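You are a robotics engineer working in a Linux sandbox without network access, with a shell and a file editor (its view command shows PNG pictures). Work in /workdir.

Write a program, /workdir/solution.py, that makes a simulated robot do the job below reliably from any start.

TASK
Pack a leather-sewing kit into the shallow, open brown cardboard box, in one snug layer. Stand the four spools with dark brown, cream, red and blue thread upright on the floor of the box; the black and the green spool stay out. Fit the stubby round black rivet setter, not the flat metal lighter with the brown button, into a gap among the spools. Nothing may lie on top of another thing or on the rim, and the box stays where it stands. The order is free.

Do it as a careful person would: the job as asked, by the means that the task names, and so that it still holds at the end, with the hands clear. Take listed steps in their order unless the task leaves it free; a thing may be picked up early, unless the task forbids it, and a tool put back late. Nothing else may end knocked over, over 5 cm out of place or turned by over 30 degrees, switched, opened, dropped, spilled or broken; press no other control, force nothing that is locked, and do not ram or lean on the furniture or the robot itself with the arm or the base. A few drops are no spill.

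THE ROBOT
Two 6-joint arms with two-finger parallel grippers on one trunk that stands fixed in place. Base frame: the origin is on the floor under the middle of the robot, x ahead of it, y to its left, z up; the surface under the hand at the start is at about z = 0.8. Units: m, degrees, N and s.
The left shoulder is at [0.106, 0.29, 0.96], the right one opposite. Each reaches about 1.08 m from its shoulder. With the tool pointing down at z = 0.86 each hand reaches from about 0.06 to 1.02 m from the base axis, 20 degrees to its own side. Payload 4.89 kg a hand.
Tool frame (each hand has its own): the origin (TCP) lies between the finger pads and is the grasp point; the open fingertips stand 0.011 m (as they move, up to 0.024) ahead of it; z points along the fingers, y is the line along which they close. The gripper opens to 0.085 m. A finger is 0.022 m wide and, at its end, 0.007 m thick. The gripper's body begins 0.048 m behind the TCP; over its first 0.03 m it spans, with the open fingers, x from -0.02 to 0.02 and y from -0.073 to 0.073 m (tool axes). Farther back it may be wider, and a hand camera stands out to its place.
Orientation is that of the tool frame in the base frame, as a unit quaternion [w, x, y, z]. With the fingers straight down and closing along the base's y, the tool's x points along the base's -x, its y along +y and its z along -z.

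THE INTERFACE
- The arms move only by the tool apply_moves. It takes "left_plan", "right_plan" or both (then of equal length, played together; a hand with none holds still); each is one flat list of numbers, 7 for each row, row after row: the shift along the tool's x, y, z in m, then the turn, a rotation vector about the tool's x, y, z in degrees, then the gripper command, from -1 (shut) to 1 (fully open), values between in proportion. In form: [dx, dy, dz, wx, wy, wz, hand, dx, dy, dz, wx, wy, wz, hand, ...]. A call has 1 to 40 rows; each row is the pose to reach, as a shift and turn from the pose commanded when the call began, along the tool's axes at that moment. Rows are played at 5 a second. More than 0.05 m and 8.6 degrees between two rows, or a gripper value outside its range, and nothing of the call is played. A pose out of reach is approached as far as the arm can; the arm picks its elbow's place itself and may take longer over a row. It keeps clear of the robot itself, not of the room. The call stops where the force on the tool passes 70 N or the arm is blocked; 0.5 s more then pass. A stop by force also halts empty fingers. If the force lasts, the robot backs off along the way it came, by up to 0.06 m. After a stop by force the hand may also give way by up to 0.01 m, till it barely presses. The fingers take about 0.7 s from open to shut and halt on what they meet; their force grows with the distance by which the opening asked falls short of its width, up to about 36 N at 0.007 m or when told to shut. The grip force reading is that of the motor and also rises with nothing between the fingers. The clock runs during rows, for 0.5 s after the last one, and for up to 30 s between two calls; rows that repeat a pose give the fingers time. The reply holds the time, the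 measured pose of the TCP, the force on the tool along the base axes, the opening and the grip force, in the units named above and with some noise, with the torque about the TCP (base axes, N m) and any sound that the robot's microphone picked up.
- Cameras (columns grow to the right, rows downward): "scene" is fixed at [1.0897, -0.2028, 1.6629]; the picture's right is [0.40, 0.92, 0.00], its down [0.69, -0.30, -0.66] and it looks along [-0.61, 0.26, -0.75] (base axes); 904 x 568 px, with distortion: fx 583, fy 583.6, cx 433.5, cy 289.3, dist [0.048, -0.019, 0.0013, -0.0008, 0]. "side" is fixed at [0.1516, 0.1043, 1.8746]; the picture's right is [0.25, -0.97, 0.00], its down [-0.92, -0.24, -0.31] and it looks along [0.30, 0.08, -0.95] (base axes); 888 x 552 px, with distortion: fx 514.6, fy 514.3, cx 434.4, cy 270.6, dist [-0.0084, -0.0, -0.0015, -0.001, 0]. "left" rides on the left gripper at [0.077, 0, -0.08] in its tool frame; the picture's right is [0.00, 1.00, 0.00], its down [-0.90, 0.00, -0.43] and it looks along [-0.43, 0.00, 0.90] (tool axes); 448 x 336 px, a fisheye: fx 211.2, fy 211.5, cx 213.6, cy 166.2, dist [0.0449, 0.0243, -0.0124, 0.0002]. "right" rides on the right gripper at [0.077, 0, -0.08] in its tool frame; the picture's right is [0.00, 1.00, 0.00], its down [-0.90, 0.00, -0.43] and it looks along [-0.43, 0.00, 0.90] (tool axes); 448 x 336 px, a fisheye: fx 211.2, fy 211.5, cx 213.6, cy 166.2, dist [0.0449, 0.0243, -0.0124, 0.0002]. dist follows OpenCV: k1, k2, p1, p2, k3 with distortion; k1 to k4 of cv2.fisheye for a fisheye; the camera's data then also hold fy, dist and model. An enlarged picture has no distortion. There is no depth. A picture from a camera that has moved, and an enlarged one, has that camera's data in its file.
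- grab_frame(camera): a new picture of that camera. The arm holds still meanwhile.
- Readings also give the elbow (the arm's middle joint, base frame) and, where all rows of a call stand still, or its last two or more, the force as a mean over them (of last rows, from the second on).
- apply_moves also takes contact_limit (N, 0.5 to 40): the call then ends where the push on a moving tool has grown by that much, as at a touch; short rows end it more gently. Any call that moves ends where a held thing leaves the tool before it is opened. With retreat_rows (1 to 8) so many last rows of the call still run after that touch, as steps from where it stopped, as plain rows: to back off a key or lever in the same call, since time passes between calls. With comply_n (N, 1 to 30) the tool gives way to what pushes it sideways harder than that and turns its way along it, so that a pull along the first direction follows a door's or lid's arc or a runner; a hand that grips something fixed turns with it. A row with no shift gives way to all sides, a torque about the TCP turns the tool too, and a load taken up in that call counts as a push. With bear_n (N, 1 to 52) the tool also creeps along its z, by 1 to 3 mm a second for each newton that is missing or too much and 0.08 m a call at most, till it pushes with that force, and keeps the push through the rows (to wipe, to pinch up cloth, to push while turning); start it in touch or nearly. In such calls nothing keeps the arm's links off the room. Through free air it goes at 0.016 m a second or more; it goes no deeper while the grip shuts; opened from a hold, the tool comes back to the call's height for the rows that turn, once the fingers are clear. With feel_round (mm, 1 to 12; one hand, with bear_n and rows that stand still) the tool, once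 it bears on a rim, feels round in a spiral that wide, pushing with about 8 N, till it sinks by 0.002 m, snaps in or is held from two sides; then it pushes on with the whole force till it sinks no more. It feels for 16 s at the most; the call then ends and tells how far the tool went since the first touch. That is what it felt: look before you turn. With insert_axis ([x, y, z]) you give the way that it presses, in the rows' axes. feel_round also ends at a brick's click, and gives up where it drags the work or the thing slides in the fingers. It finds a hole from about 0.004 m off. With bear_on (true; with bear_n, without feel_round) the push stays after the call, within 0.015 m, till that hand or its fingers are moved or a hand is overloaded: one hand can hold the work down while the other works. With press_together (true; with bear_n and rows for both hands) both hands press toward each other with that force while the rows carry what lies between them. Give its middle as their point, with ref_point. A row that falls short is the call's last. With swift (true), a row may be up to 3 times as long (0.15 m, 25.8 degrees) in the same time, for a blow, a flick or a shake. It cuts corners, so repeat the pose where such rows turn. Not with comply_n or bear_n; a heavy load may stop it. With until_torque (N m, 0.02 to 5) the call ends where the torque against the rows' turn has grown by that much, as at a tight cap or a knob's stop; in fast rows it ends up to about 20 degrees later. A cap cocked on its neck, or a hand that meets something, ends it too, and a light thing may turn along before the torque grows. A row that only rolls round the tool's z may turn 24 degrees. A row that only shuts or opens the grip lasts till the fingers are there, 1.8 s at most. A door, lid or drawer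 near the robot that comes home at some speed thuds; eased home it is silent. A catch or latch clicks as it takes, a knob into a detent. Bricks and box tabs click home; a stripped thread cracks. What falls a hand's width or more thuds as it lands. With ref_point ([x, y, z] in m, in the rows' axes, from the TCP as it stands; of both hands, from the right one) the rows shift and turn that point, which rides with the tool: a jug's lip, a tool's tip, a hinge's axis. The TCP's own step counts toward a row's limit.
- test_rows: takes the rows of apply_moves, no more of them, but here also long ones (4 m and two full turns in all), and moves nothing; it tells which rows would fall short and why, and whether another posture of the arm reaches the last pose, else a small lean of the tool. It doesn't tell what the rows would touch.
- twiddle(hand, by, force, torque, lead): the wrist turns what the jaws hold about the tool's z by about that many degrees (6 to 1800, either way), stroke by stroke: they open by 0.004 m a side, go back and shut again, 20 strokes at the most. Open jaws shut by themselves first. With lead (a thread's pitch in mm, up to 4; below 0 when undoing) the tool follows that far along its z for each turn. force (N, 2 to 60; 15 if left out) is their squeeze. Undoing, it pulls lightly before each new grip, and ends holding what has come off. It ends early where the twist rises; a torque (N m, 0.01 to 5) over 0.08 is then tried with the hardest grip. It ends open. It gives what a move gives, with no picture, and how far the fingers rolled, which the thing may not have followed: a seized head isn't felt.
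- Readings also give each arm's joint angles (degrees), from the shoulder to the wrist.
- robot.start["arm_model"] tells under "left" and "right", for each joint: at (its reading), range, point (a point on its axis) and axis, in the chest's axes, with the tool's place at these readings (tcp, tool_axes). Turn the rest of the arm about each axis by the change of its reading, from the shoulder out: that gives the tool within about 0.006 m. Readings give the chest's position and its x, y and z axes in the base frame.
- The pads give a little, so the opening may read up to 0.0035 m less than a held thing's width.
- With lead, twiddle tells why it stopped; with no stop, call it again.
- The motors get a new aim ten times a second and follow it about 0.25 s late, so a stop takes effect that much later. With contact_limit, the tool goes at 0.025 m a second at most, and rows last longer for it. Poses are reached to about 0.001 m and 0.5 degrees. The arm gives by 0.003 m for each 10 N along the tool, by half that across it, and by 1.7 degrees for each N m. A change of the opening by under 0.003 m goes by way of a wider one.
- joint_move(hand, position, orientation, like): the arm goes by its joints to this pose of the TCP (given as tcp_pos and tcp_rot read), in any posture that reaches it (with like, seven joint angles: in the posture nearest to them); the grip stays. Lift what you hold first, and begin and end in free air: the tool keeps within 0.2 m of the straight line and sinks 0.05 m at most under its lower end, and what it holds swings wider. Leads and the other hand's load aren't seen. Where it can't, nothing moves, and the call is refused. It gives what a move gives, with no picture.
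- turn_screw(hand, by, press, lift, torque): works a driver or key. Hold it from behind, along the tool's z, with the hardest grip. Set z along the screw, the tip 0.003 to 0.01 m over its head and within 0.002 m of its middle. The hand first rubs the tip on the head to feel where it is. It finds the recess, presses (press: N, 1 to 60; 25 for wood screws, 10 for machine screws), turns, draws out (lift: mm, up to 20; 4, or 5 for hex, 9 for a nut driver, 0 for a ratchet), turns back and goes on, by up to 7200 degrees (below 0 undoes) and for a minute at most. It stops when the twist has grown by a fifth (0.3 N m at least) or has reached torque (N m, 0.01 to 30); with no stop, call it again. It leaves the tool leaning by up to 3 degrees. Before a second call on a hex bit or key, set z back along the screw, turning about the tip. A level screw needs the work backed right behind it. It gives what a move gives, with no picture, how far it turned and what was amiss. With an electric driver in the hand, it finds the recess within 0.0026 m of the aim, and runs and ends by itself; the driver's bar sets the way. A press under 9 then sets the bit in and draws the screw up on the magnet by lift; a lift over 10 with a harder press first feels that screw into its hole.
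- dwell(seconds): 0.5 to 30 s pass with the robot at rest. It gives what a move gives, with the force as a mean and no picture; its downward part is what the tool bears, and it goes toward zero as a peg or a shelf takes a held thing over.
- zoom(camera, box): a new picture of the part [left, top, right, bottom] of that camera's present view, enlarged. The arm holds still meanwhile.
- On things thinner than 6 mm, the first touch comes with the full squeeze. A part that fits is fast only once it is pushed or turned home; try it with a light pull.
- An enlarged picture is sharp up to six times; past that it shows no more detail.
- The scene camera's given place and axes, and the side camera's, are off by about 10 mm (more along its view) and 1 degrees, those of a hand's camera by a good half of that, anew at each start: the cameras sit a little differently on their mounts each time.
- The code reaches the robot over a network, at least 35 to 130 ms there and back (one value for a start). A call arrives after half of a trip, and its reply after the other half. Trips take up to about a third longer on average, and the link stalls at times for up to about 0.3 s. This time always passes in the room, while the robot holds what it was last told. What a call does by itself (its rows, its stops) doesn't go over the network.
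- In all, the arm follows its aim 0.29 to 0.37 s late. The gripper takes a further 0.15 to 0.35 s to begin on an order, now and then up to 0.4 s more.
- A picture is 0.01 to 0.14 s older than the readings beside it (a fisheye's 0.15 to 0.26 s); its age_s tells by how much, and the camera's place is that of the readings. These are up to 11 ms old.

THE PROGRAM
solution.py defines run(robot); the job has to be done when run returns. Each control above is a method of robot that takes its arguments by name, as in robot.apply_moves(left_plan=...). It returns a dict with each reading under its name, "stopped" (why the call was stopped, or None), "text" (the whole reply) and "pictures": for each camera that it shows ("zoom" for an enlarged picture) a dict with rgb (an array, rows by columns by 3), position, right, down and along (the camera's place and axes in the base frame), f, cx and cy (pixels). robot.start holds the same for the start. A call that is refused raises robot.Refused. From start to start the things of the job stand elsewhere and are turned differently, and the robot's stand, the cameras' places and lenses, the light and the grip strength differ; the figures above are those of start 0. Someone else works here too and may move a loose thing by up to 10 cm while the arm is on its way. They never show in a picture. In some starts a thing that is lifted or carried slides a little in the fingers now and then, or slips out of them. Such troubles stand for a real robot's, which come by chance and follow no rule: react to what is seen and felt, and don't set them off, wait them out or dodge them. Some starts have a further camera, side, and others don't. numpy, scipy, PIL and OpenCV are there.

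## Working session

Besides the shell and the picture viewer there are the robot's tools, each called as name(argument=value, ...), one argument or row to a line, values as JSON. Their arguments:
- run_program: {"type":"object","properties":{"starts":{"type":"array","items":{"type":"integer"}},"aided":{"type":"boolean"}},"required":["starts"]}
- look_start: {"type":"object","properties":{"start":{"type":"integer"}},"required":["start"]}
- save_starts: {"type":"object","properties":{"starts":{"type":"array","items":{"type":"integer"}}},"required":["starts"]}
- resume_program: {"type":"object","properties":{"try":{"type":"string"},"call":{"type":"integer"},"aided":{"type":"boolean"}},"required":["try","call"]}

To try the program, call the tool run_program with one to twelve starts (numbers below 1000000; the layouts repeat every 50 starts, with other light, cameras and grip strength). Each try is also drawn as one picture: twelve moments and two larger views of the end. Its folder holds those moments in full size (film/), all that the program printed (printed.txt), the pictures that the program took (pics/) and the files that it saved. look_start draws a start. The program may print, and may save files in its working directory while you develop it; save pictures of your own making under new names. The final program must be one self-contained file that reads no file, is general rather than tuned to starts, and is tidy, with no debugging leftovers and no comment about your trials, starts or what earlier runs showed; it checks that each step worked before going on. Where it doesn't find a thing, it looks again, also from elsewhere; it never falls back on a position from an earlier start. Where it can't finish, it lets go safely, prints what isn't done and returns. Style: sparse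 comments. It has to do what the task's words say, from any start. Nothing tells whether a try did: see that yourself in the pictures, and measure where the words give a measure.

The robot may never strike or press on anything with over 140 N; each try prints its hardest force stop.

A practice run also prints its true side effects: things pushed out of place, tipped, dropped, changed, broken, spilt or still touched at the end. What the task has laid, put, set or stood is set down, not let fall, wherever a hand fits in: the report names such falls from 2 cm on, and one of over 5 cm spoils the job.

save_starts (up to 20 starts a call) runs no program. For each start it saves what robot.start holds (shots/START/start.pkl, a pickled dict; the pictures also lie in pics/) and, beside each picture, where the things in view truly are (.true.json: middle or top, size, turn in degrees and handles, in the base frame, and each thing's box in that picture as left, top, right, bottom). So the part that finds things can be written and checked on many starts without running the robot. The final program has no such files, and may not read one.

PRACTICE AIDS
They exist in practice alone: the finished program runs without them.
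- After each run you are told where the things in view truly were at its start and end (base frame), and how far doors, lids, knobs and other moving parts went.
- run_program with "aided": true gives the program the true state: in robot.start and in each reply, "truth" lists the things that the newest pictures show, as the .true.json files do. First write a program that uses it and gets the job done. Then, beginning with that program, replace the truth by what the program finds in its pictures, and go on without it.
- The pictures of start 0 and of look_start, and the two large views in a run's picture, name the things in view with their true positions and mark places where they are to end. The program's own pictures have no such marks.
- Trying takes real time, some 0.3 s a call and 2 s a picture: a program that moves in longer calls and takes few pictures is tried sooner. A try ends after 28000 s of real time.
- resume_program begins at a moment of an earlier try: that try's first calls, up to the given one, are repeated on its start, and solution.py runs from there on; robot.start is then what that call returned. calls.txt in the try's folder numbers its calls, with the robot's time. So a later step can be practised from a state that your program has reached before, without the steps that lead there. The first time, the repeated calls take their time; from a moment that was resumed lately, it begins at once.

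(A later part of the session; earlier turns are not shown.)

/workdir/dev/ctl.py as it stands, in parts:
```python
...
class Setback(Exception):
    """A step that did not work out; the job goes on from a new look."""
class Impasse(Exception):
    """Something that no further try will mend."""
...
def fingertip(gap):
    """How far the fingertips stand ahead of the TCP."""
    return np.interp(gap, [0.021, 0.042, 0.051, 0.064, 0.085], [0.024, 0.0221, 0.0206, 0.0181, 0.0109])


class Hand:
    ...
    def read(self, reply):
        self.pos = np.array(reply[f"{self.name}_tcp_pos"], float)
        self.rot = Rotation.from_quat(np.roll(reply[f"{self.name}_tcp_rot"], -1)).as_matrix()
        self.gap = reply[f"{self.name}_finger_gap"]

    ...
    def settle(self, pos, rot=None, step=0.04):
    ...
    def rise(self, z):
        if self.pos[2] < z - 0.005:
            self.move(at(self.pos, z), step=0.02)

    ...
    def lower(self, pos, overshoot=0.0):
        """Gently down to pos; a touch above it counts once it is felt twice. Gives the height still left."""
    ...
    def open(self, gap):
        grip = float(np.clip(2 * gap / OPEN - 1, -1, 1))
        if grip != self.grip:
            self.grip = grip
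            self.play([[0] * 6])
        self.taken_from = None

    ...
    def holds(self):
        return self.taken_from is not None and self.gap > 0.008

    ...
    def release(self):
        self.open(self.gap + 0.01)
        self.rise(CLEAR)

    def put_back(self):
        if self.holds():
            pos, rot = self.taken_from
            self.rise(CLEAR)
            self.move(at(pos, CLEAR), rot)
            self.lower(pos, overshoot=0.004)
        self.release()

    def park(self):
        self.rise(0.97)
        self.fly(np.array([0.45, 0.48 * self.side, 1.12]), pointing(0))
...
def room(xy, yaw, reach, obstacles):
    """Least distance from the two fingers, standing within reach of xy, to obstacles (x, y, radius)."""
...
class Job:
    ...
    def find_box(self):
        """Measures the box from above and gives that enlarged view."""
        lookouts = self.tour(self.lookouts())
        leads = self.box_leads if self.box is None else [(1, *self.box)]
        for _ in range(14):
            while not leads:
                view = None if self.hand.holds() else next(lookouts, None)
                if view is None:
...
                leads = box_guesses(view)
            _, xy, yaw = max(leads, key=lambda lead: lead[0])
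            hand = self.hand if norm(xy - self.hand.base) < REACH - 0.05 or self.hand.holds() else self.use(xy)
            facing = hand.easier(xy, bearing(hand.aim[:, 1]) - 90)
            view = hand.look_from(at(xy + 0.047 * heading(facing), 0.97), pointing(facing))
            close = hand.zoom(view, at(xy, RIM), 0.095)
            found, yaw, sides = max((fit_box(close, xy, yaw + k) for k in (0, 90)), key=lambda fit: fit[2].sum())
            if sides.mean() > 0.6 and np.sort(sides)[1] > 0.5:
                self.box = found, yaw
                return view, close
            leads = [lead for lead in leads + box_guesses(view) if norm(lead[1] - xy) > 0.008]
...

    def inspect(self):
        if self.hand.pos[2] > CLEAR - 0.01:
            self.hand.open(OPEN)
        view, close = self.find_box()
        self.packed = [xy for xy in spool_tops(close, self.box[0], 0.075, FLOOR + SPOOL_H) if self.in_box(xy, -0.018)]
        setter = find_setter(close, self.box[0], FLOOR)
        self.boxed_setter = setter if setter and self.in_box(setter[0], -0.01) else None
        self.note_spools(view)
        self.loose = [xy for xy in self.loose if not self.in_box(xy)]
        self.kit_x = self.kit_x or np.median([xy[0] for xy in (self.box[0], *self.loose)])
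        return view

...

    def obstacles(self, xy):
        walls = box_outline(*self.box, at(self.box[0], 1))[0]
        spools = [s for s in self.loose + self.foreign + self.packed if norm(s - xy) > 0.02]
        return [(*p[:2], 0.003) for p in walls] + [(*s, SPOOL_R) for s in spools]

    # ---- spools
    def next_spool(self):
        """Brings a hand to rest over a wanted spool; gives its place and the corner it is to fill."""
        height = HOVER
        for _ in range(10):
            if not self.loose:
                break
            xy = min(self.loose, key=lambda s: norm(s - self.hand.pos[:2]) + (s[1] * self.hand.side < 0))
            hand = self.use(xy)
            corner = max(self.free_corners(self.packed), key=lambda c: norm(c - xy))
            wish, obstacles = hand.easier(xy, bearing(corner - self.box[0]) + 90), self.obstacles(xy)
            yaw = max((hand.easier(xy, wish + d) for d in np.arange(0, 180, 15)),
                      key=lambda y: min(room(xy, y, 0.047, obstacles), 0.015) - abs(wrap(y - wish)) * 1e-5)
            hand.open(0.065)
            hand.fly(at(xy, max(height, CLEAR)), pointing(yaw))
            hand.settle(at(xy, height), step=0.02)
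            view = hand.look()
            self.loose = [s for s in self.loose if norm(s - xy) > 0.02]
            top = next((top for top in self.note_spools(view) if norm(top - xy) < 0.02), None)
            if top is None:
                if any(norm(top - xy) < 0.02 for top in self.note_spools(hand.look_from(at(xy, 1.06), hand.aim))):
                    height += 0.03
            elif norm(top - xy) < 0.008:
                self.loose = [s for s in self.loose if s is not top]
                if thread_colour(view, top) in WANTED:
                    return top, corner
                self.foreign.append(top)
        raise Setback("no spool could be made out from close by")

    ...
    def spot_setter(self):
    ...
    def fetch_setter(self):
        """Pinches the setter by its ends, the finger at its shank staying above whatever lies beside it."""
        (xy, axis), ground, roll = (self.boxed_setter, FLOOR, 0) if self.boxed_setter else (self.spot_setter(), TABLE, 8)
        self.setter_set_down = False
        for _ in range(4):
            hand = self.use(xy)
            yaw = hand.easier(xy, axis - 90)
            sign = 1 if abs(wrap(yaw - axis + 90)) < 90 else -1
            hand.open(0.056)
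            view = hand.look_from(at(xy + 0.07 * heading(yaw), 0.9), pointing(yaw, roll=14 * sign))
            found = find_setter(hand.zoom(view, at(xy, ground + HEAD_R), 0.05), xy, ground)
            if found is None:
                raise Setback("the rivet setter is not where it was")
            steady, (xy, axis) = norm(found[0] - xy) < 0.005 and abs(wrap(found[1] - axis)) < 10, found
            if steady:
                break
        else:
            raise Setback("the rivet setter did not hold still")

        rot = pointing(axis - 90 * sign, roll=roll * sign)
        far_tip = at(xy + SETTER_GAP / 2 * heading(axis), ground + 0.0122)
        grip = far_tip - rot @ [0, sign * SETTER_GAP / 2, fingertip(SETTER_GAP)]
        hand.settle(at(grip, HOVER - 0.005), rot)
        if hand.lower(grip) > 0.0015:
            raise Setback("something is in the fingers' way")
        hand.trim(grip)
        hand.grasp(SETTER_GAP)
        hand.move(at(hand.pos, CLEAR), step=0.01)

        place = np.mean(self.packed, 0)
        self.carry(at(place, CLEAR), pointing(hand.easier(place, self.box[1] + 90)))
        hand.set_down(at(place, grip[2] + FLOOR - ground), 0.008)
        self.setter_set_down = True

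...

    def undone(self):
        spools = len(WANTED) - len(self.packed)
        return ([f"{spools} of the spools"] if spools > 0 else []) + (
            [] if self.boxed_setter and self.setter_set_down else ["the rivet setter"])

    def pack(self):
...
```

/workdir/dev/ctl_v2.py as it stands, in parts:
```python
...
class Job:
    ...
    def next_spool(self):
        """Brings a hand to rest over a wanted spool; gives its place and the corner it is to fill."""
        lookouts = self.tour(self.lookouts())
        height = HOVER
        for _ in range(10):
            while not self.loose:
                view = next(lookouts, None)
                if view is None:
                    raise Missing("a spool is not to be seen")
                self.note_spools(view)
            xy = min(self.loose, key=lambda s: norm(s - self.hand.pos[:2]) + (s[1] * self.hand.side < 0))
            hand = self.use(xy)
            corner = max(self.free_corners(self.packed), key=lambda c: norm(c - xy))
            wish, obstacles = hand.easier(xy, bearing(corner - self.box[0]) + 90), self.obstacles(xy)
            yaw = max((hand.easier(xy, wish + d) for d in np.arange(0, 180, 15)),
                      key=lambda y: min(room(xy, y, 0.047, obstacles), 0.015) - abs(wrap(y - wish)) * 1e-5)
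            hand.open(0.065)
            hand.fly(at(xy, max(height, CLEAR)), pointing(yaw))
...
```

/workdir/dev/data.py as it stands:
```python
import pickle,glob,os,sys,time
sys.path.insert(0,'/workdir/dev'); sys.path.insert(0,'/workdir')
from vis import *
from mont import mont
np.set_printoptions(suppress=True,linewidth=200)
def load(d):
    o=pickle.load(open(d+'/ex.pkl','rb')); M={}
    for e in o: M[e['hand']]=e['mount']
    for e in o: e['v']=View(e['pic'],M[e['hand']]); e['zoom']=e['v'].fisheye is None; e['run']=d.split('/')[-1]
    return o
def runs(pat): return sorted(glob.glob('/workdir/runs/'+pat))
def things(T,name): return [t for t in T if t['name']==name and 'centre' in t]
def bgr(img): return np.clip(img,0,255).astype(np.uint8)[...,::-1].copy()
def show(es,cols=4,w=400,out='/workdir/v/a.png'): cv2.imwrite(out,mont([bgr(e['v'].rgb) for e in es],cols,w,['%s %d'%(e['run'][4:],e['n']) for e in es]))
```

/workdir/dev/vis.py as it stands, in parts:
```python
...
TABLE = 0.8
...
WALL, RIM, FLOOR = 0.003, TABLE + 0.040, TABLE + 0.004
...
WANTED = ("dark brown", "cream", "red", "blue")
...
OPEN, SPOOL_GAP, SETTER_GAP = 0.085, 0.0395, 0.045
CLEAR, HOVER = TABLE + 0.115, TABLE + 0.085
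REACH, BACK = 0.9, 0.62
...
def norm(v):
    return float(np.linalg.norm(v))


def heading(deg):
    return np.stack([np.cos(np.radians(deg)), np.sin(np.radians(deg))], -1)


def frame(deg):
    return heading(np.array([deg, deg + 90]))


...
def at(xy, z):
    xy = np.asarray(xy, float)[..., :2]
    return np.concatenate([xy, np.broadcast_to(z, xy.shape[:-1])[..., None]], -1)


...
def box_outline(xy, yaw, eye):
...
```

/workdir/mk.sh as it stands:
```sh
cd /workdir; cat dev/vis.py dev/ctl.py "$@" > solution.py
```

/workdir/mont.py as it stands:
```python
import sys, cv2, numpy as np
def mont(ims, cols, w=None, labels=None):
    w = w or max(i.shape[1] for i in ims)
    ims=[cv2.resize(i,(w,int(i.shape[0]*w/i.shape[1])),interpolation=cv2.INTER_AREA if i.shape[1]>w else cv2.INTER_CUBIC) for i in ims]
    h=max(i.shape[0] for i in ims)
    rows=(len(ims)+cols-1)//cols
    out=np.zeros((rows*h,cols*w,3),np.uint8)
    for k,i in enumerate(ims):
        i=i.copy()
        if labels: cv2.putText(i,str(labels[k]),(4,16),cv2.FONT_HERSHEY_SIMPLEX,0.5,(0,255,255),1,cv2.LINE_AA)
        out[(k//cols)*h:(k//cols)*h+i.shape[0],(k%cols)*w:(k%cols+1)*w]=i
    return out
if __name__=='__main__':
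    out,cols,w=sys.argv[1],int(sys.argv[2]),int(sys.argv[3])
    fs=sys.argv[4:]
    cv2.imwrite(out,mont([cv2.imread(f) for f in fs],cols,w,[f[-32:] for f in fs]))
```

run_program(
  starts=[107,110,111,112,113,114],
  aided=true,
)

```text
start 107: the program ran to its end; ended at 422 s after 315 calls; force stops 0; side effects: dauber was pushed out of place; picture: runs/019_start107/film.png
truly, at the start (base frame, m): thread spool middle [0.514, 0.119, 0.823], turned 125.0 degrees; gift box top [0.43, -0.067, 0.804], turned -97.0 degrees; thread spool middle [0.498, 0.281, 0.823], turned 10.0 degrees; thread spool middle [0.471, -0.333, 0.823], turned 156.0 degrees; thread spool middle [0.616, -0.319, 0.823], turned -29.0 degrees; rivet setter middle [0.905, 0.087, 0.81], turned -85.0 degrees; clamp knob middle [0.81, 0.253, 0.88], turned to 0.0 degrees (shut -660.0, open 1800.0); moving jaw middle [0.859, 0.272, 0.935], slid to 0.0 (shut -0.006, open 0.015); unstitched key pouch middle [0.955, 0.297, 1.06], turned -87.0 degrees; gift box middle [0.43, -0.067, 0.82], turned -97.0 degrees; sanding block middle [0.705, -0.22, 0.815], turned -85.0 degrees; wool dauber middle [0.752, -0.044, 0.807], turned 120.0 degrees; wool dauber middle [0.737, -0.093, 0.807], turned 112.0 degrees; edge slicker middle [0.738, -0.37, 0.812], turned -8.0 degrees; waxed thread middle [0.997, 0.307, 0.928]; harness needle middle [0.964, 0.226, 0.83], turned 2.0 degrees
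truly, at the end (base frame, m): thread spool middle [0.462, -0.104, 0.827], turned 125.0 degrees; gift box top [0.43, -0.066, 0.804], turned -97.0 degrees; thread spool middle [0.471, -0.036, 0.827], turned 12.0 degrees; thread spool middle [0.396, -0.028, 0.827], turned 154.0 degrees; thread spool middle [0.387, -0.095, 0.827], turned -32.0 degrees; rivet setter middle [0.43, -0.067, 0.814], turned 173.0 degrees; hard felt block middle [0.73, -0.54, 0.809], turned -70.0 degrees; glue brush middle [0.68, 0.7, 0.805], turned -86.0 degrees; edge slicker middle [0.738, -0.37, 0.812], turned -8.0 degrees
truly, parts that move: clamp knob turns from -660 (shut) to 1800 (open) degrees: 0 at the start, 0 to 0 on the way, 0 at the end; moving jaw slides from -6 (shut) to 15 (open) mm: 0 at the start, 0 to 0 on the way, 0 at the end; lighter button slides from 0 (shut) to 3 (open) mm: -0 at the start, -0 to -0 on the way, -0 at the end
238 Trying again: DROPPED #4 near [('rivet', [0.518, -0.082, 0.81], 90)].
271 Trying again: DROPPED #4 way [('rivet', [0.538, -0.001, 0.81], 90)].
315 The kit is packed.
t 422.1 real 365

start 110: the program ran to its end; ended at 439 s after 312 calls; force stops 0; side effects: lighter was pushed out of place; picture: runs/019_start110/film.png
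truly, at the start (base frame, m): thread spool middle [0.512, 0.148, 0.823], turned 99.0 degrees; gift box top [0.422, 0.031, 0.804], turned -85.0 degrees; thread spool middle [0.574, 0.23, 0.823], turned 2.0 degrees; thread spool middle [0.536, -0.38, 0.823], turned 27.0 degrees; thread spool middle [0.344, -0.433, 0.823], turned -19.0 degrees; rivet setter middle [0.855, 0.137, 0.81], turned -85.0 degrees; edge slicker middle [0.688, -0.32, 0.812], turned -8.0 degrees; hard felt block middle [0.68, -0.49, 0.809], turned -70.0 degrees; clamp knob middle [0.76, 0.303, 0.88], turned to 0.0 degrees (shut -660.0, open 1800.0); gift box middle [0.422, 0.031, 0.82], turned -85.0 degrees; sanding block middle [0.655, -0.17, 0.815], turned -85.0 degrees; moving jaw middle [0.809, 0.323, 0.935], slid to 0.0 (shut -0.006, open 0.015); edge burnisher plug middle [0.805, -0.547, 0.9], turned -180.0 degrees; wool dauber middle [0.702, 0.006, 0.807], turned 120.0 degrees; leather coaster middle [0.775, -0.25, 0.802], turned -30.0 degrees; wool dauber middle [0.687, -0.043, 0.807], turned 112.0 degrees
truly, at the end (base frame, m): thread spool middle [0.39, -0.007, 0.827], turned 100.0 degrees; gift box top [0.423, 0.031, 0.804], turned -85.0 degrees; thread spool middle [0.463, -0.001, 0.827], turned 1.0 degrees; thread spool middle [0.384, 0.062, 0.827], turned 28.0 degrees; thread spool middle [0.457, 0.068, 0.827], turned -20.0 degrees; rivet setter middle [0.423, 0.032, 0.814], turned -175.0 degrees; hard felt block middle [0.68, -0.49, 0.809], turned -70.0 degrees; edge burnisher plug middle [0.805, -0.547, 0.9], turned -180.0 degrees; clamp knob middle [0.76, 0.303, 0.88], turned to 0.0 degrees (shut -660.0, open 1800.0); moving jaw middle [0.809, 0.323, 0.935], slid to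 0.0 (shut -0.006, open 0.015); edge slicker middle [0.688, -0.32, 0.812], turned -8.0 degrees; glue brush middle [0.63, 0.75, 0.805], turned -86.0 degrees
truly, parts that move: clamp knob turns from -660 (shut) to 1800 (open) degrees: 0 at the start, 0 to 0 on the way, 0 at the end; moving jaw slides from -6 (shut) to 15 (open) mm: 0 at the start, 0 to 0 on the way, 0 at the end; lighter button slides from 0 (shut) to 3 (open) mm: -0 at the start, -0 to -0 on the way, -0 at the end
237 Trying again: DROPPED #4 lift [('rivet', [0.867, 0.134, 0.81], 90)].
271 Trying again: DROPPED #4 lift [('rivet', [0.868, 0.132, 0.81], 90)].
312 The kit is packed.
t 439.2 real 356

start 111: the program ran to its end; ended at 845 s after 573 calls; force stops 0; side effects: lighter was pushed out of place; rivet setter was dropped, not set down; rivet setter was let fall 6 cm into its place; picture: runs/019_start111/film.png
truly, at the start (base frame, m): thread spool middle [0.314, 0.071, 0.823], turned 128.0 degrees; gift box top [0.483, -0.018, 0.804], turned 6.0 degrees; thread spool middle [0.517, 0.109, 0.823], turned 71.0 degrees; thread spool middle [0.304, -0.081, 0.823], turned 142.0 degrees; thread spool middle [0.315, -0.402, 0.823], turned 113.0 degrees; rivet setter middle [0.805, 0.137, 0.81], turned -85.0 degrees; edge slicker middle [0.638, -0.32, 0.812], turned -8.0 degrees; hard felt block middle [0.63, -0.49, 0.809], turned -70.0 degrees; edge burnisher plug middle [0.755, -0.547, 0.9], turned 180.0 degrees; leather coaster middle [0.725, -0.25, 0.802], turned -30.0 degrees; sanding block middle [0.605, -0.17, 0.815], turned -85.0 degrees; clamp knob middle [0.71, 0.303, 0.88], turned to 0.0 degrees (shut -660.0, open 1800.0); moving jaw middle [0.759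, 0.322, 0.935], slid to 0.0 (shut -0.006, open 0.015); wax tin lid middle [0.83, -0.44, 0.818], turned -90.0 degrees; leather coaster middle [0.82, -0.32, 0.802], turned -60.0 degrees; wax tin middle [0.83, -0.44, 0.81], turned -90.0 degrees
truly, at the end (base frame, m): thread spool middle [0.523, -0.051, 0.827], turned -53.0 degrees; gift box top [0.483, -0.017, 0.804], turned 6.0 degrees; thread spool middle [0.452, -0.057, 0.827], turned 72.0 degrees; thread spool middle [0.515, 0.023, 0.827], turned 136.0 degrees; thread spool middle [0.445, 0.015, 0.827], turned 114.0 degrees; rivet setter middle [0.817, 0.138, 0.81], turned -100.0 degrees; hard felt block middle [0.63, -0.49, 0.809], turned -70.0 degrees; edge burnisher plug middle [0.755, -0.547, 0.9], turned 180.0 degrees; moving jaw middle [0.759, 0.322, 0.935], slid to 0.0 (shut -0.006, open 0.015); clamp knob middle [0.71, 0.303, 0.88], turned to 0.0 degrees (shut -660.0, open 1800.0); edge slicker middle [0.638, -0.32, 0.812], turned -8.0 degrees; glue brush middle [0.58, 0.75, 0.805], turned -86.0 degrees; unstitched key pouch middle [0.856, 0.347, 1.06], turned -87.0 degrees
truly, parts that move: clamp knob turns from -660 (shut) to 1800 (open) degrees: 0 at the start, 0 to 0 on the way, 0 at the end; moving jaw slides from -6 (shut) to 15 (open) mm: 0 at the start, 0 to 0 on the way, 0 at the end; lighter button slides from 0 (shut) to 3 (open) mm: -0 at the start, -0 to -0 on the way, -0 at the end
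246 Trying again: DROPPED #4 lift [('rivet', [0.817, 0.138, 0.81], 90)].
273 Trying again: something is in the fingers' way.
300 Trying again: something is in the fingers' way.
326 Trying again: something is in the fingers' way.
353 Trying again: something is in the fingers' way.
379 Trying again: something is in the fingers' way.
405 Trying again: something is in the fingers' way.
432 Trying again: something is in the fingers' way.
459 Trying again: something is in the fingers' way.
486 Trying again: something is in the fingers' way.
513 Trying again: something is in the fingers' way.
541 Trying again: something is in the fingers' way.
568 Giving up: something is in the fingers' way.
573 Not packed: the rivet setter.
t 845.0 real 636

start 112: the program ran to its end; ended at 424 s after 300 calls; force stops 0; side effects: none; picture: runs/019_start112/film.png
truly, at the start (base frame, m): thread spool middle [0.582, 0.498, 0.823], turned -38.0 degrees; gift box top [0.454, 0.132, 0.804], turned 179.0 degrees; thread spool middle [0.443, 0.432, 0.823], turned -153.0 degrees; thread spool middle [0.568, -0.11, 0.823], turned -147.0 degrees; thread spool middle [0.486, -0.157, 0.823], turned -93.0 degrees; rivet setter middle [0.905, 0.087, 0.81], turned -85.0 degrees; wool dauber middle [0.737, -0.093, 0.807], turned 112.0 degrees; wool dauber middle [0.752, -0.044, 0.807], turned 120.0 degrees; sanding block middle [0.705, -0.22, 0.815], turned -85.0 degrees; leather panel middle [0.875, -0.13, 0.801], turned -98.0 degrees; edge slicker middle [0.738, -0.37, 0.812], turned -8.0 degrees; moving jaw middle [0.859, 0.272, 0.935], slid to 0.0 (shut -0.006, open 0.015); leather coaster middle [0.825, -0.3, 0.802], turned -30.0 degrees; clamp knob middle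 [0.81, 0.253, 0.88], turned to 0.0 degrees (shut -660.0, open 1800.0); gift box middle [0.454, 0.132, 0.82], turned 179.0 degrees; unstitched key pouch middle [0.955, 0.297, 1.06], turned -87.0 degrees
truly, at the end (base frame, m): thread spool middle [0.418, 0.096, 0.827], turned -37.0 degrees; gift box top [0.454, 0.132, 0.804], turned 179.0 degrees; thread spool middle [0.486, 0.095, 0.827], turned -154.0 degrees; thread spool middle [0.42, 0.171, 0.827], turned -148.0 degrees; thread spool middle [0.489, 0.169, 0.827], turned -94.0 degrees; rivet setter middle [0.451, 0.13, 0.814], turned -91.0 degrees; hard felt block middle [0.73, -0.54, 0.809], turned -70.0 degrees; edge slicker middle [0.738, -0.37, 0.812], turned -8.0 degrees
truly, parts that move: moving jaw slides from -6 (shut) to 15 (open) mm: 0 at the start, 0 to 0 on the way, 0 at the end; clamp knob turns from -660 (shut) to 1800 (open) degrees: 0 at the start, 0 to 0 on the way, 0 at the end; lighter button slides from 0 (shut) to 3 (open) mm: -0 at the start, -0 to -0 on the way, -0 at the end; orange pouch flap turns from 0 (shut) to 165 (open) degrees: -0 at the start, -0 to -0 on the way, -0 at the end
227 Trying again: DROPPED #4 near [('rivet', [0.582, 0.061, 0.81], 90)].
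263 Trying again: DROPPED #4 way [('rivet', [0.682, 0.069, 0.81], 90)].
300 The kit is packed.
t 423.9 real 353

start 113: the program ran to its end; ended at 421 s after 321 calls; force stops 0; side effects: none; picture: runs/019_start113/film.png
truly, at the start (base frame, m): thread spool middle [0.387, 0.409, 0.823], turned -85.0 degrees; gift box top [0.555, 0.054, 0.804], turned -80.0 degrees; thread spool middle [0.433, 0.268, 0.823], turned -68.0 degrees; thread spool middle [0.394, 0.014, 0.823], turned -101.0 degrees; thread spool middle [0.416, 0.101, 0.823], turned -136.0 degrees; rivet setter middle [0.855, 0.087, 0.81], turned -85.0 degrees; wool dauber middle [0.687, -0.093, 0.807], turned 112.0 degrees; wool dauber middle [0.702, -0.044, 0.807], turned 120.0 degrees; gift box middle [0.555, 0.054, 0.82], turned -80.0 degrees; moving jaw middle [0.809, 0.272, 0.935], slid to 0.0 (shut -0.006, open 0.015); sanding block middle [0.655, -0.22, 0.815], turned -85.0 degrees; clamp knob middle [0.76, 0.253, 0.88], turned to 0.0 degrees (shut -660.0, open 1800.0); glue brush middle [0.63, 0.7, 0.805], turned -86.0 degrees; door key middle [0.776, 0.634, 0.802], turned -10.0 degrees; unstitched key pouch middle [0.905, 0.297, 1.06], turned -87.0 degrees; leather panel middle [0.825, -0.13, 0.801], turned -98.0 degrees
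truly, at the end (base frame, m): thread spool middle [0.513, 0.081, 0.827], turned -85.0 degrees; gift box top [0.556, 0.053, 0.804], turned -80.0 degrees; thread spool middle [0.524, 0.013, 0.827], turned -67.0 degrees; thread spool middle [0.586, 0.094, 0.827], turned -84.0 degrees; thread spool middle [0.598, 0.025, 0.827], turned -136.0 degrees; rivet setter middle [0.554, 0.052, 0.814], turned 10.0 degrees; hard felt block middle [0.68, -0.54, 0.809], turned -70.0 degrees; edge slicker middle [0.688, -0.37, 0.812], turned -8.0 degrees; glue brush middle [0.63, 0.7, 0.805], turned -86.0 degrees; edge burnisher plug middle [0.805, -0.597, 0.9], turned 180.0 degrees
truly, parts that move: moving jaw slides from -6 (shut) to 15 (open) mm: 0 at the start, 0 to 0 on the way, 0 at the end; clamp knob turns from -660 (shut) to 1800 (open) degrees: 0 at the start, 0 to 0 on the way, 0 at the end; lighter button slides from 0 (shut) to 3 (open) mm: -0 at the start, -0 to -0 on the way, -0 at the end
257 Trying again: DROPPED #4 box [('rivet', [0.551, 0.066, 0.814], 90)].
281 Trying again: DROPPED #4 way [('rivet', [0.643, 0.035, 0.81], 90)].
321 The kit is packed.
t 421.1 real 352

start 114: the program ran to its end; ended at 589 s after 444 calls; force stops 0; side effects: rivet setter was dropped, not set down; rivet setter was let fall 8 cm into its place; picture: runs/019_start114/film.png
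truly, at the start (base frame, m): thread spool middle [0.515, 0.344, 0.823], turned 36.0 degrees; gift box top [0.499, 0.038, 0.804], turned -13.0 degrees; thread spool middle [0.365, 0.471, 0.823], turned 18.0 degrees; thread spool middle [0.388, 0.029, 0.823], turned -12.0 degrees; thread spool middle [0.294, -0.13, 0.823], turned 20.0 degrees; rivet setter middle [0.805, 0.087, 0.81], turned -85.0 degrees; moving jaw middle [0.759, 0.272, 0.935], slid to 0.0 (shut -0.006, open 0.015); clamp knob middle [0.71, 0.253, 0.88], turned to 0.0 degrees (shut -660.0, open 1800.0); wool dauber middle [0.652, -0.044, 0.807], turned 120.0 degrees; wool dauber middle [0.637, -0.093, 0.807], turned 112.0 degrees; gift box middle [0.499, 0.038, 0.82], turned -13.0 degrees; unstitched key pouch middle [0.855, 0.297, 1.06], turned -87.0 degrees; sanding block middle [0.605, -0.22, 0.815], turned -85.0 degrees; harness needle middle [0.903, 0.282, 1.079], turned -82.0 degrees; waxed thread middle [0.897, 0.307, 0.928]; door key middle [0.726, 0.634, 0.802], turned -10.0 degrees
truly, at the end (base frame, m): thread spool middle [0.496, -0.005, 0.827], turned 40.0 degrees; gift box top [0.536, 0.027, 0.804], turned -7.0 degrees; thread spool middle [0.505, 0.068, 0.827], turned 22.0 degrees; thread spool middle [0.565, -0.013, 0.827], turned 9.0 degrees; thread spool middle [0.575, 0.06, 0.827], turned -154.0 degrees; rivet setter middle [0.558, 0.024, 0.814], turned -96.0 degrees; hard felt block middle [0.63, -0.54, 0.809], turned -70.0 degrees; edge slicker middle [0.638, -0.37, 0.812], turned -8.0 degrees; edge burnisher plug middle [0.755, -0.597, 0.9], turned 180.0 degrees; glue brush middle [0.58, 0.7, 0.805], turned -86.0 degrees; moving jaw middle [0.759, 0.272, 0.935],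 slid to 0.0 (shut -0.006, open 0.015); clamp knob middle [0.71, 0.253, 0.88], turned to 0.0 degrees (shut -660.0, open 1800.0); sanding block middle [0.605, -0.22, 0.815], turned -85.0 degrees
truly, parts that move: moving jaw slides from -6 (shut) to 15 (open) mm: 0 at the start, 0 to 0 on the way, 0 at the end; clamp knob turns from -660 (shut) to 1800 (open) degrees: 0 at the start, 0 to 0 on the way, 0 at the end; lighter button slides from 0 (shut) to 3 (open) mm: -0 at the start, -0 to -0 on the way, -0 at the end
234 Trying again: DROPPED #4 box [('rivet', [0.521, 0.032, 0.814], 90)].
250 Trying again: something is in the fingers' way.
267 Trying again: something is in the fingers' way.
283 Trying again: something is in the fingers' way.
301 Trying again: something is in the fingers' way.
318 Trying again: something is in the fingers' way.
336 Trying again: something is in the fingers' way.
355 Trying again: something is in the fingers' way.
371 Trying again: something is in the fingers' way.
389 Trying again: something is in the fingers' way.
405 Trying again: something is in the fingers' way.
424 Trying again: something is in the fingers' way.
440 Giving up: something is in the fingers' way.
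444 Not packed: the rivet setter.
t 588.9 real 492
```

```bash
cd /workdir && cat > dev/t.py <<'E'
from data import *
es=[]
for r,lo,hi in (('110',215,300),('111',225,300),('114',228,270)):
    o=load('/workdir/runs/019_start'+r); last=None
    for e in o:
        for t in e['truth']:
            if t['name']=='lighter' or 'lighter' in t['name'] and 'button' not in t['name']:
                k=(t.get('centre'),t['yaw'],t['tilt'])
                if k!=last: print(r,e['n'],e['tag'][:40],k); last=k
    es+=[e for e in o if lo<e['n']<hi and e['zoom'] and (e['tag'].startswith('zoom<fetch_setter'))][:4]
show(es,4,400)
E
python3 dev/t.py; sed -n '/^260 /,/^274 /p' runs/019_start111/log.txt | grep -v " look<" | cut -c1-170;  sed -n '/^240 /,/^251 /p' runs/019_start114/log.txt | grep -v " look<" | cut -c1-170
```

```text
110 11 look<look_from<survey ([0.869, 0.123, 0.806], -75.0, 0)
110 237 look<_bad_carry<fetch_setter ([0.884, 0.104, 0.806], 81.0, 180)
111 11 look<look_from<survey ([0.819, 0.122, 0.806], -75.0, 0)
111 246 look<_bad_carry<fetch_setter ([0.828, 0.112, 0.809], 179.0, 90)
114 11 look<look_from<survey ([0.819, 0.072, 0.806], -75.0, 0)
260 351.4 l open<fetch_setter [0.7386, 0.0823, 1.1493] gap 0.056 F [-0.2, -0.3, 0.8]  
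261 356.1 l fly<look_from<fetch_setter [0.6629, 0.0794, 1.1504] gap 0.056 F [-0.8, 0.6, -0.5]  
262 359.4 l fly<look_from<fetch_setter [0.6201, 0.0822, 1.1491] gap 0.056 F [0.0, 0.2, 0.2]  
263 360.9 l fly<look_from<fetch_setter [0.6199, 0.2062, 1.1491] gap 0.056 F [0.0, 0.0, 0.1]  
264 363.4 l fly<look_from<fetch_setter [0.8313, 0.2082, 0.8996] gap 0.056 F [-0.8, -0.1, 0.1]  
267 364.4 zoom zoom<fetch_setter
268 366.2 l settle<fetch_setter [0.8143, 0.1375, 0.8797] gap 0.056 F [0.5, 0.3, -0.1]  
269 367.1 l settle<fetch_setter [0.8155, 0.1393, 0.8806] gap 0.056 F [-0.8, -0.3, 0.3]  
270 367.9 l settle<fetch_setter [0.815, 0.1382, 0.8798] gap 0.056 F [-0.5, -0.2, -0.3]  
271 370.1 l lower<fetch_setter [0.8156, 0.1384, 0.854] gap 0.056 F [-0.5, 0.3, 2.1]  rivet [0, 4, 44] tilt90 stopped in row 8 (left hand): the force on the tool changed b
272 370.9 l lower<fetch_setter [0.8159, 0.1391, 0.8566] gap 0.056 F [0.2, 0.2, 0.4]  rivet [1, 5, 46] tilt90 
273 372.1 l lower<fetch_setter [0.8159, 0.1391, 0.8543] gap 0.056 F [-0.2, 0.0, 1.1]  rivet [1, 5, 44] tilt90 stopped in row 3 (left hand): the force on the tool changed 
>>> Trying again: something is in the fingers' way.
274 373.4 l open<release<put_back [0.8158, 0.1391, 0.8542] gap 0.0659 F [0.6, 0.7, 0.0]  rivet [1, 5, 44] tilt90 
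240 351.3 zoom zoom<find_box<inspect
241 354.3 l open<fetch_setter [0.4874, -0.0087, 0.9695] gap 0.0566 F [0.3, 0.4, 0.4]  
242 355.5 l fly<look_from<fetch_setter [0.5063, -0.0352, 0.9007] gap 0.0566 F [-0.4, -1.0, 0.0]  
245 356.6 zoom zoom<fetch_setter
246 358.7 l settle<fetch_setter [0.5206, 0.0302, 0.8803] gap 0.0566 F [0.0, 0.3, 0.2]  
247 359.7 l settle<fetch_setter [0.5211, 0.0319, 0.8802] gap 0.0566 F [0.4, 0.4, -0.1]  
248 361.8 l lower<fetch_setter [0.5211, 0.0323, 0.8591] gap 0.0566 F [-0.4, 0.3, 2.4]  thread[-37, 9, 32] tilt0 thread[37, 13, 32] tilt0 rivet [0, 0, 45] tilt90 stopped i
249 362.7 l lower<fetch_setter [0.5208, 0.0322, 0.8613] gap 0.0566 F [-0.5, -1.1, 0.1]  thread[-37, 9, 34] tilt0 thread[37, 13, 34] tilt0 rivet [0, 0, 47] tilt90 
250 363.9 l lower<fetch_setter [0.5208, 0.0329, 0.8592] gap 0.0566 F [-0.5, 0.3, 2.0]  thread[-38, 9, 32] tilt0 thread[37, 14, 32] tilt0 rivet [-1, 0, 45] tilt90 stopped 
>>> Trying again: something is in the fingers' way.
251 365.3 l open<release<put_back [0.5209, 0.0327, 0.8593] gap 0.0675 F [-0.5, 0.0, 0.2]  thread[-38, 9, 32] tilt0 thread[37, 14, 32] tilt0 rivet [-1, 0, 45] tilt90 
```

View /workdir/v/a.png

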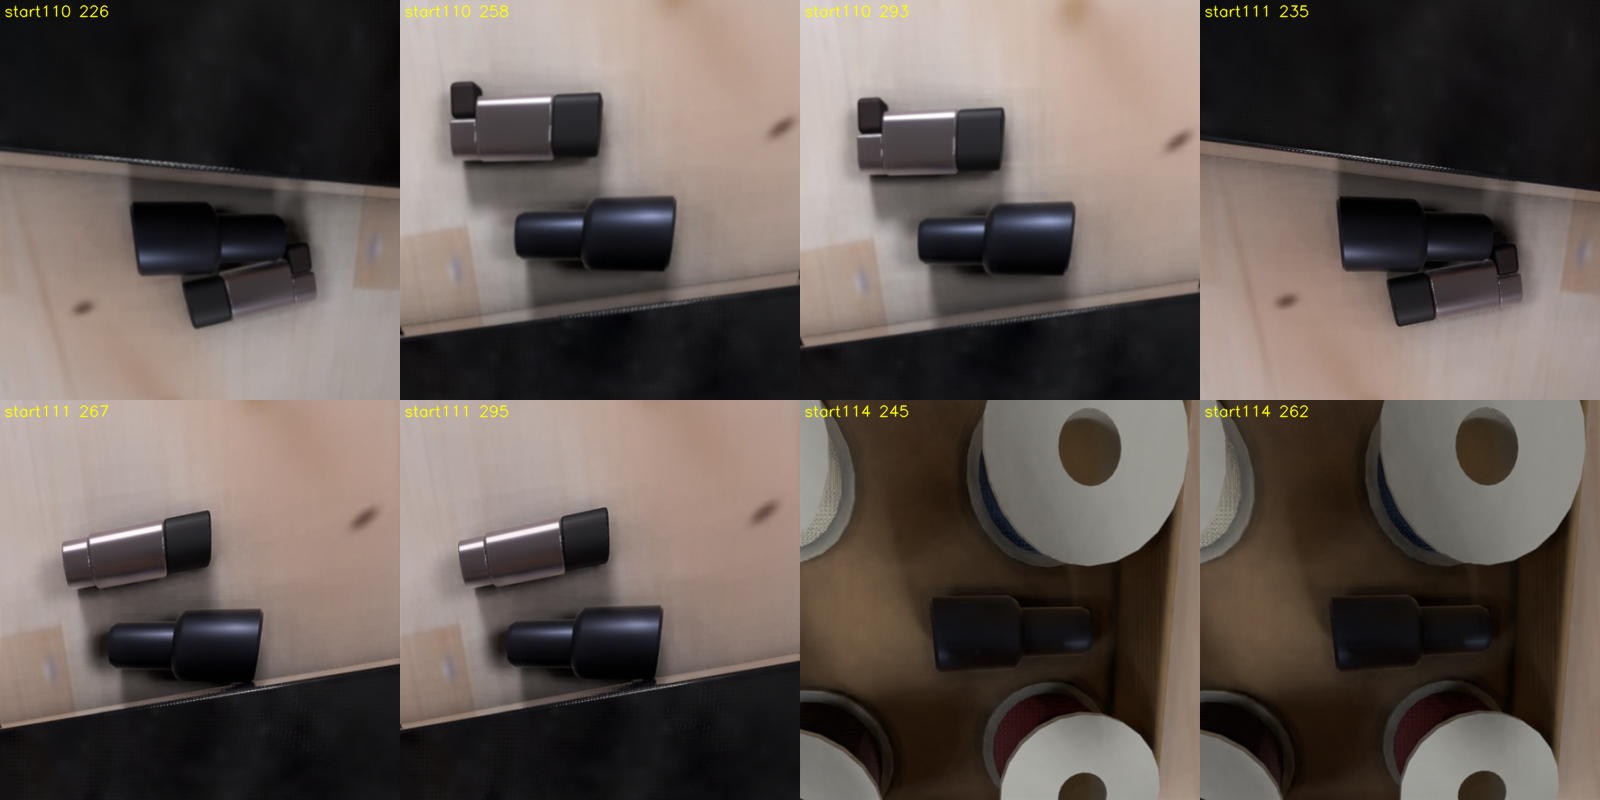

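```bash
cd /workdir && python3 - <<'E'
s=open('dev/ctl.py').read()
def rep(a,b):
    global s
    assert s.count(a)==1,(s.count(a),a)
    s=s.replace(a,b)
rep('''            self.lower(pos, overshoot=0.004)
        self.release()
''','''            self.lower(pos, overshoot=0.004)
        if self.grip == -1:
            self.release()
        self.rise(CLEAR)
''')
rep('''                view = None if self.hand.holds() else next(lookouts, None)
                if view is None:
                    raise (Setback if self.hand.holds() else Impasse)("the box is not to be seen")
''','''                view = next(lookouts, None)
                if view is None:
                    raise Impasse("the box is not to be seen")
''')
rep("if norm(xy - self.hand.base) < REACH - 0.05 or self.hand.holds() else","if norm(xy - self.hand.base) < REACH - 0.05 else")
rep('''        if self.hand.pos[2] > CLEAR - 0.01:
            self.hand.open(OPEN)
''','''        self.hand.open(OPEN)
''')
rep('''        (xy, axis), ground, roll = (self.boxed_setter, FLOOR, 0) if self.boxed_setter else (self.spot_setter(), TABLE, 8)
''','''        xy, axis = self.boxed_setter or self.spot_setter()
        ground, roll = (FLOOR, 0) if self.boxed_setter else (TABLE, 8)
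''')
rep('''        far_tip = at(xy + SETTER_GAP / 2 * heading(axis), ground + 0.0122)
        grip = far_tip - rot @ [0, sign * SETTER_GAP / 2, fingertip(SETTER_GAP)]
        hand.settle(at(grip, HOVER - 0.005), rot)
        if hand.lower(grip) > 0.0015:
            raise Setback("something is in the fingers' way")
''','''        for aside in (0, 0.005, -0.005):
            far_tip = at(xy + [SETTER_GAP / 2, aside] @ frame(axis), ground + 0.0122)
            grip = far_tip - rot @ [0, sign * SETTER_GAP / 2, fingertip(SETTER_GAP)]
            hand.settle(at(grip, HOVER - 0.005), rot)
            if hand.lower(grip) < 0.0015:
                break
        else:
            raise Setback("something is in the fingers' way")
''')
rep('''    def undone(self):
        spools = len(WANTED) - len(self.packed)
        return ([f"{spools} of the spools"] if spools > 0 else []) + (
            [] if self.boxed_setter and self.setter_set_down else ["the rivet setter"])
''','''    def setter_done(self):
        """A setter that fell into the box is set down anew, if the fingers fit in there."""
        if self.boxed_setter is None:
            return False
        xy, axis = self.boxed_setter
        return self.setter_set_down or room(xy, axis + 90, 0.04, self.obstacles(xy, 0)) < 0

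    def undone(self):
        spools = len(WANTED) - len(self.packed)
        return [f"{spools} of the spools"] * (spools > 0) + ["the rivet setter"] * (not self.setter_done())
''')
rep('''    def obstacles(self, xy):
        walls = box_outline(*self.box, at(self.box[0], 1))[0]
        spools = [s for s in self.loose + self.foreign + self.packed if norm(s - xy) > 0.02]
''','''    def obstacles(self, xy):
        """Walls and standing spools, but for one that stands at xy."""
        walls = box_outline(*self.box, at(self.box[0], 1))[0]
        spools = [s for s in self.loose + self.foreign + self.packed if norm(s - xy) > 0.02]
''')
s=s.replace("self.obstacles(xy, 0)","self.obstacles(xy)")
open('dev/ctl.py','w').write(s)
E
sed -i 's/^SEED = 2.*/SEED = 3; FAR = 0.1; PITCH = [0]; MODES = ["box", "box", "way", "lift"]/; s/^PLAN = .*/PLAN = lambda rng: [4]/' dev/drop.py; sh mk.sh dev/hook.py; python3 -m pyflakes solution.py 2>/dev/null; awk 'length>120{print FILENAME": "FNR": "length}' dev/vis.py dev/ctl.py
```

```text
(no output)
```

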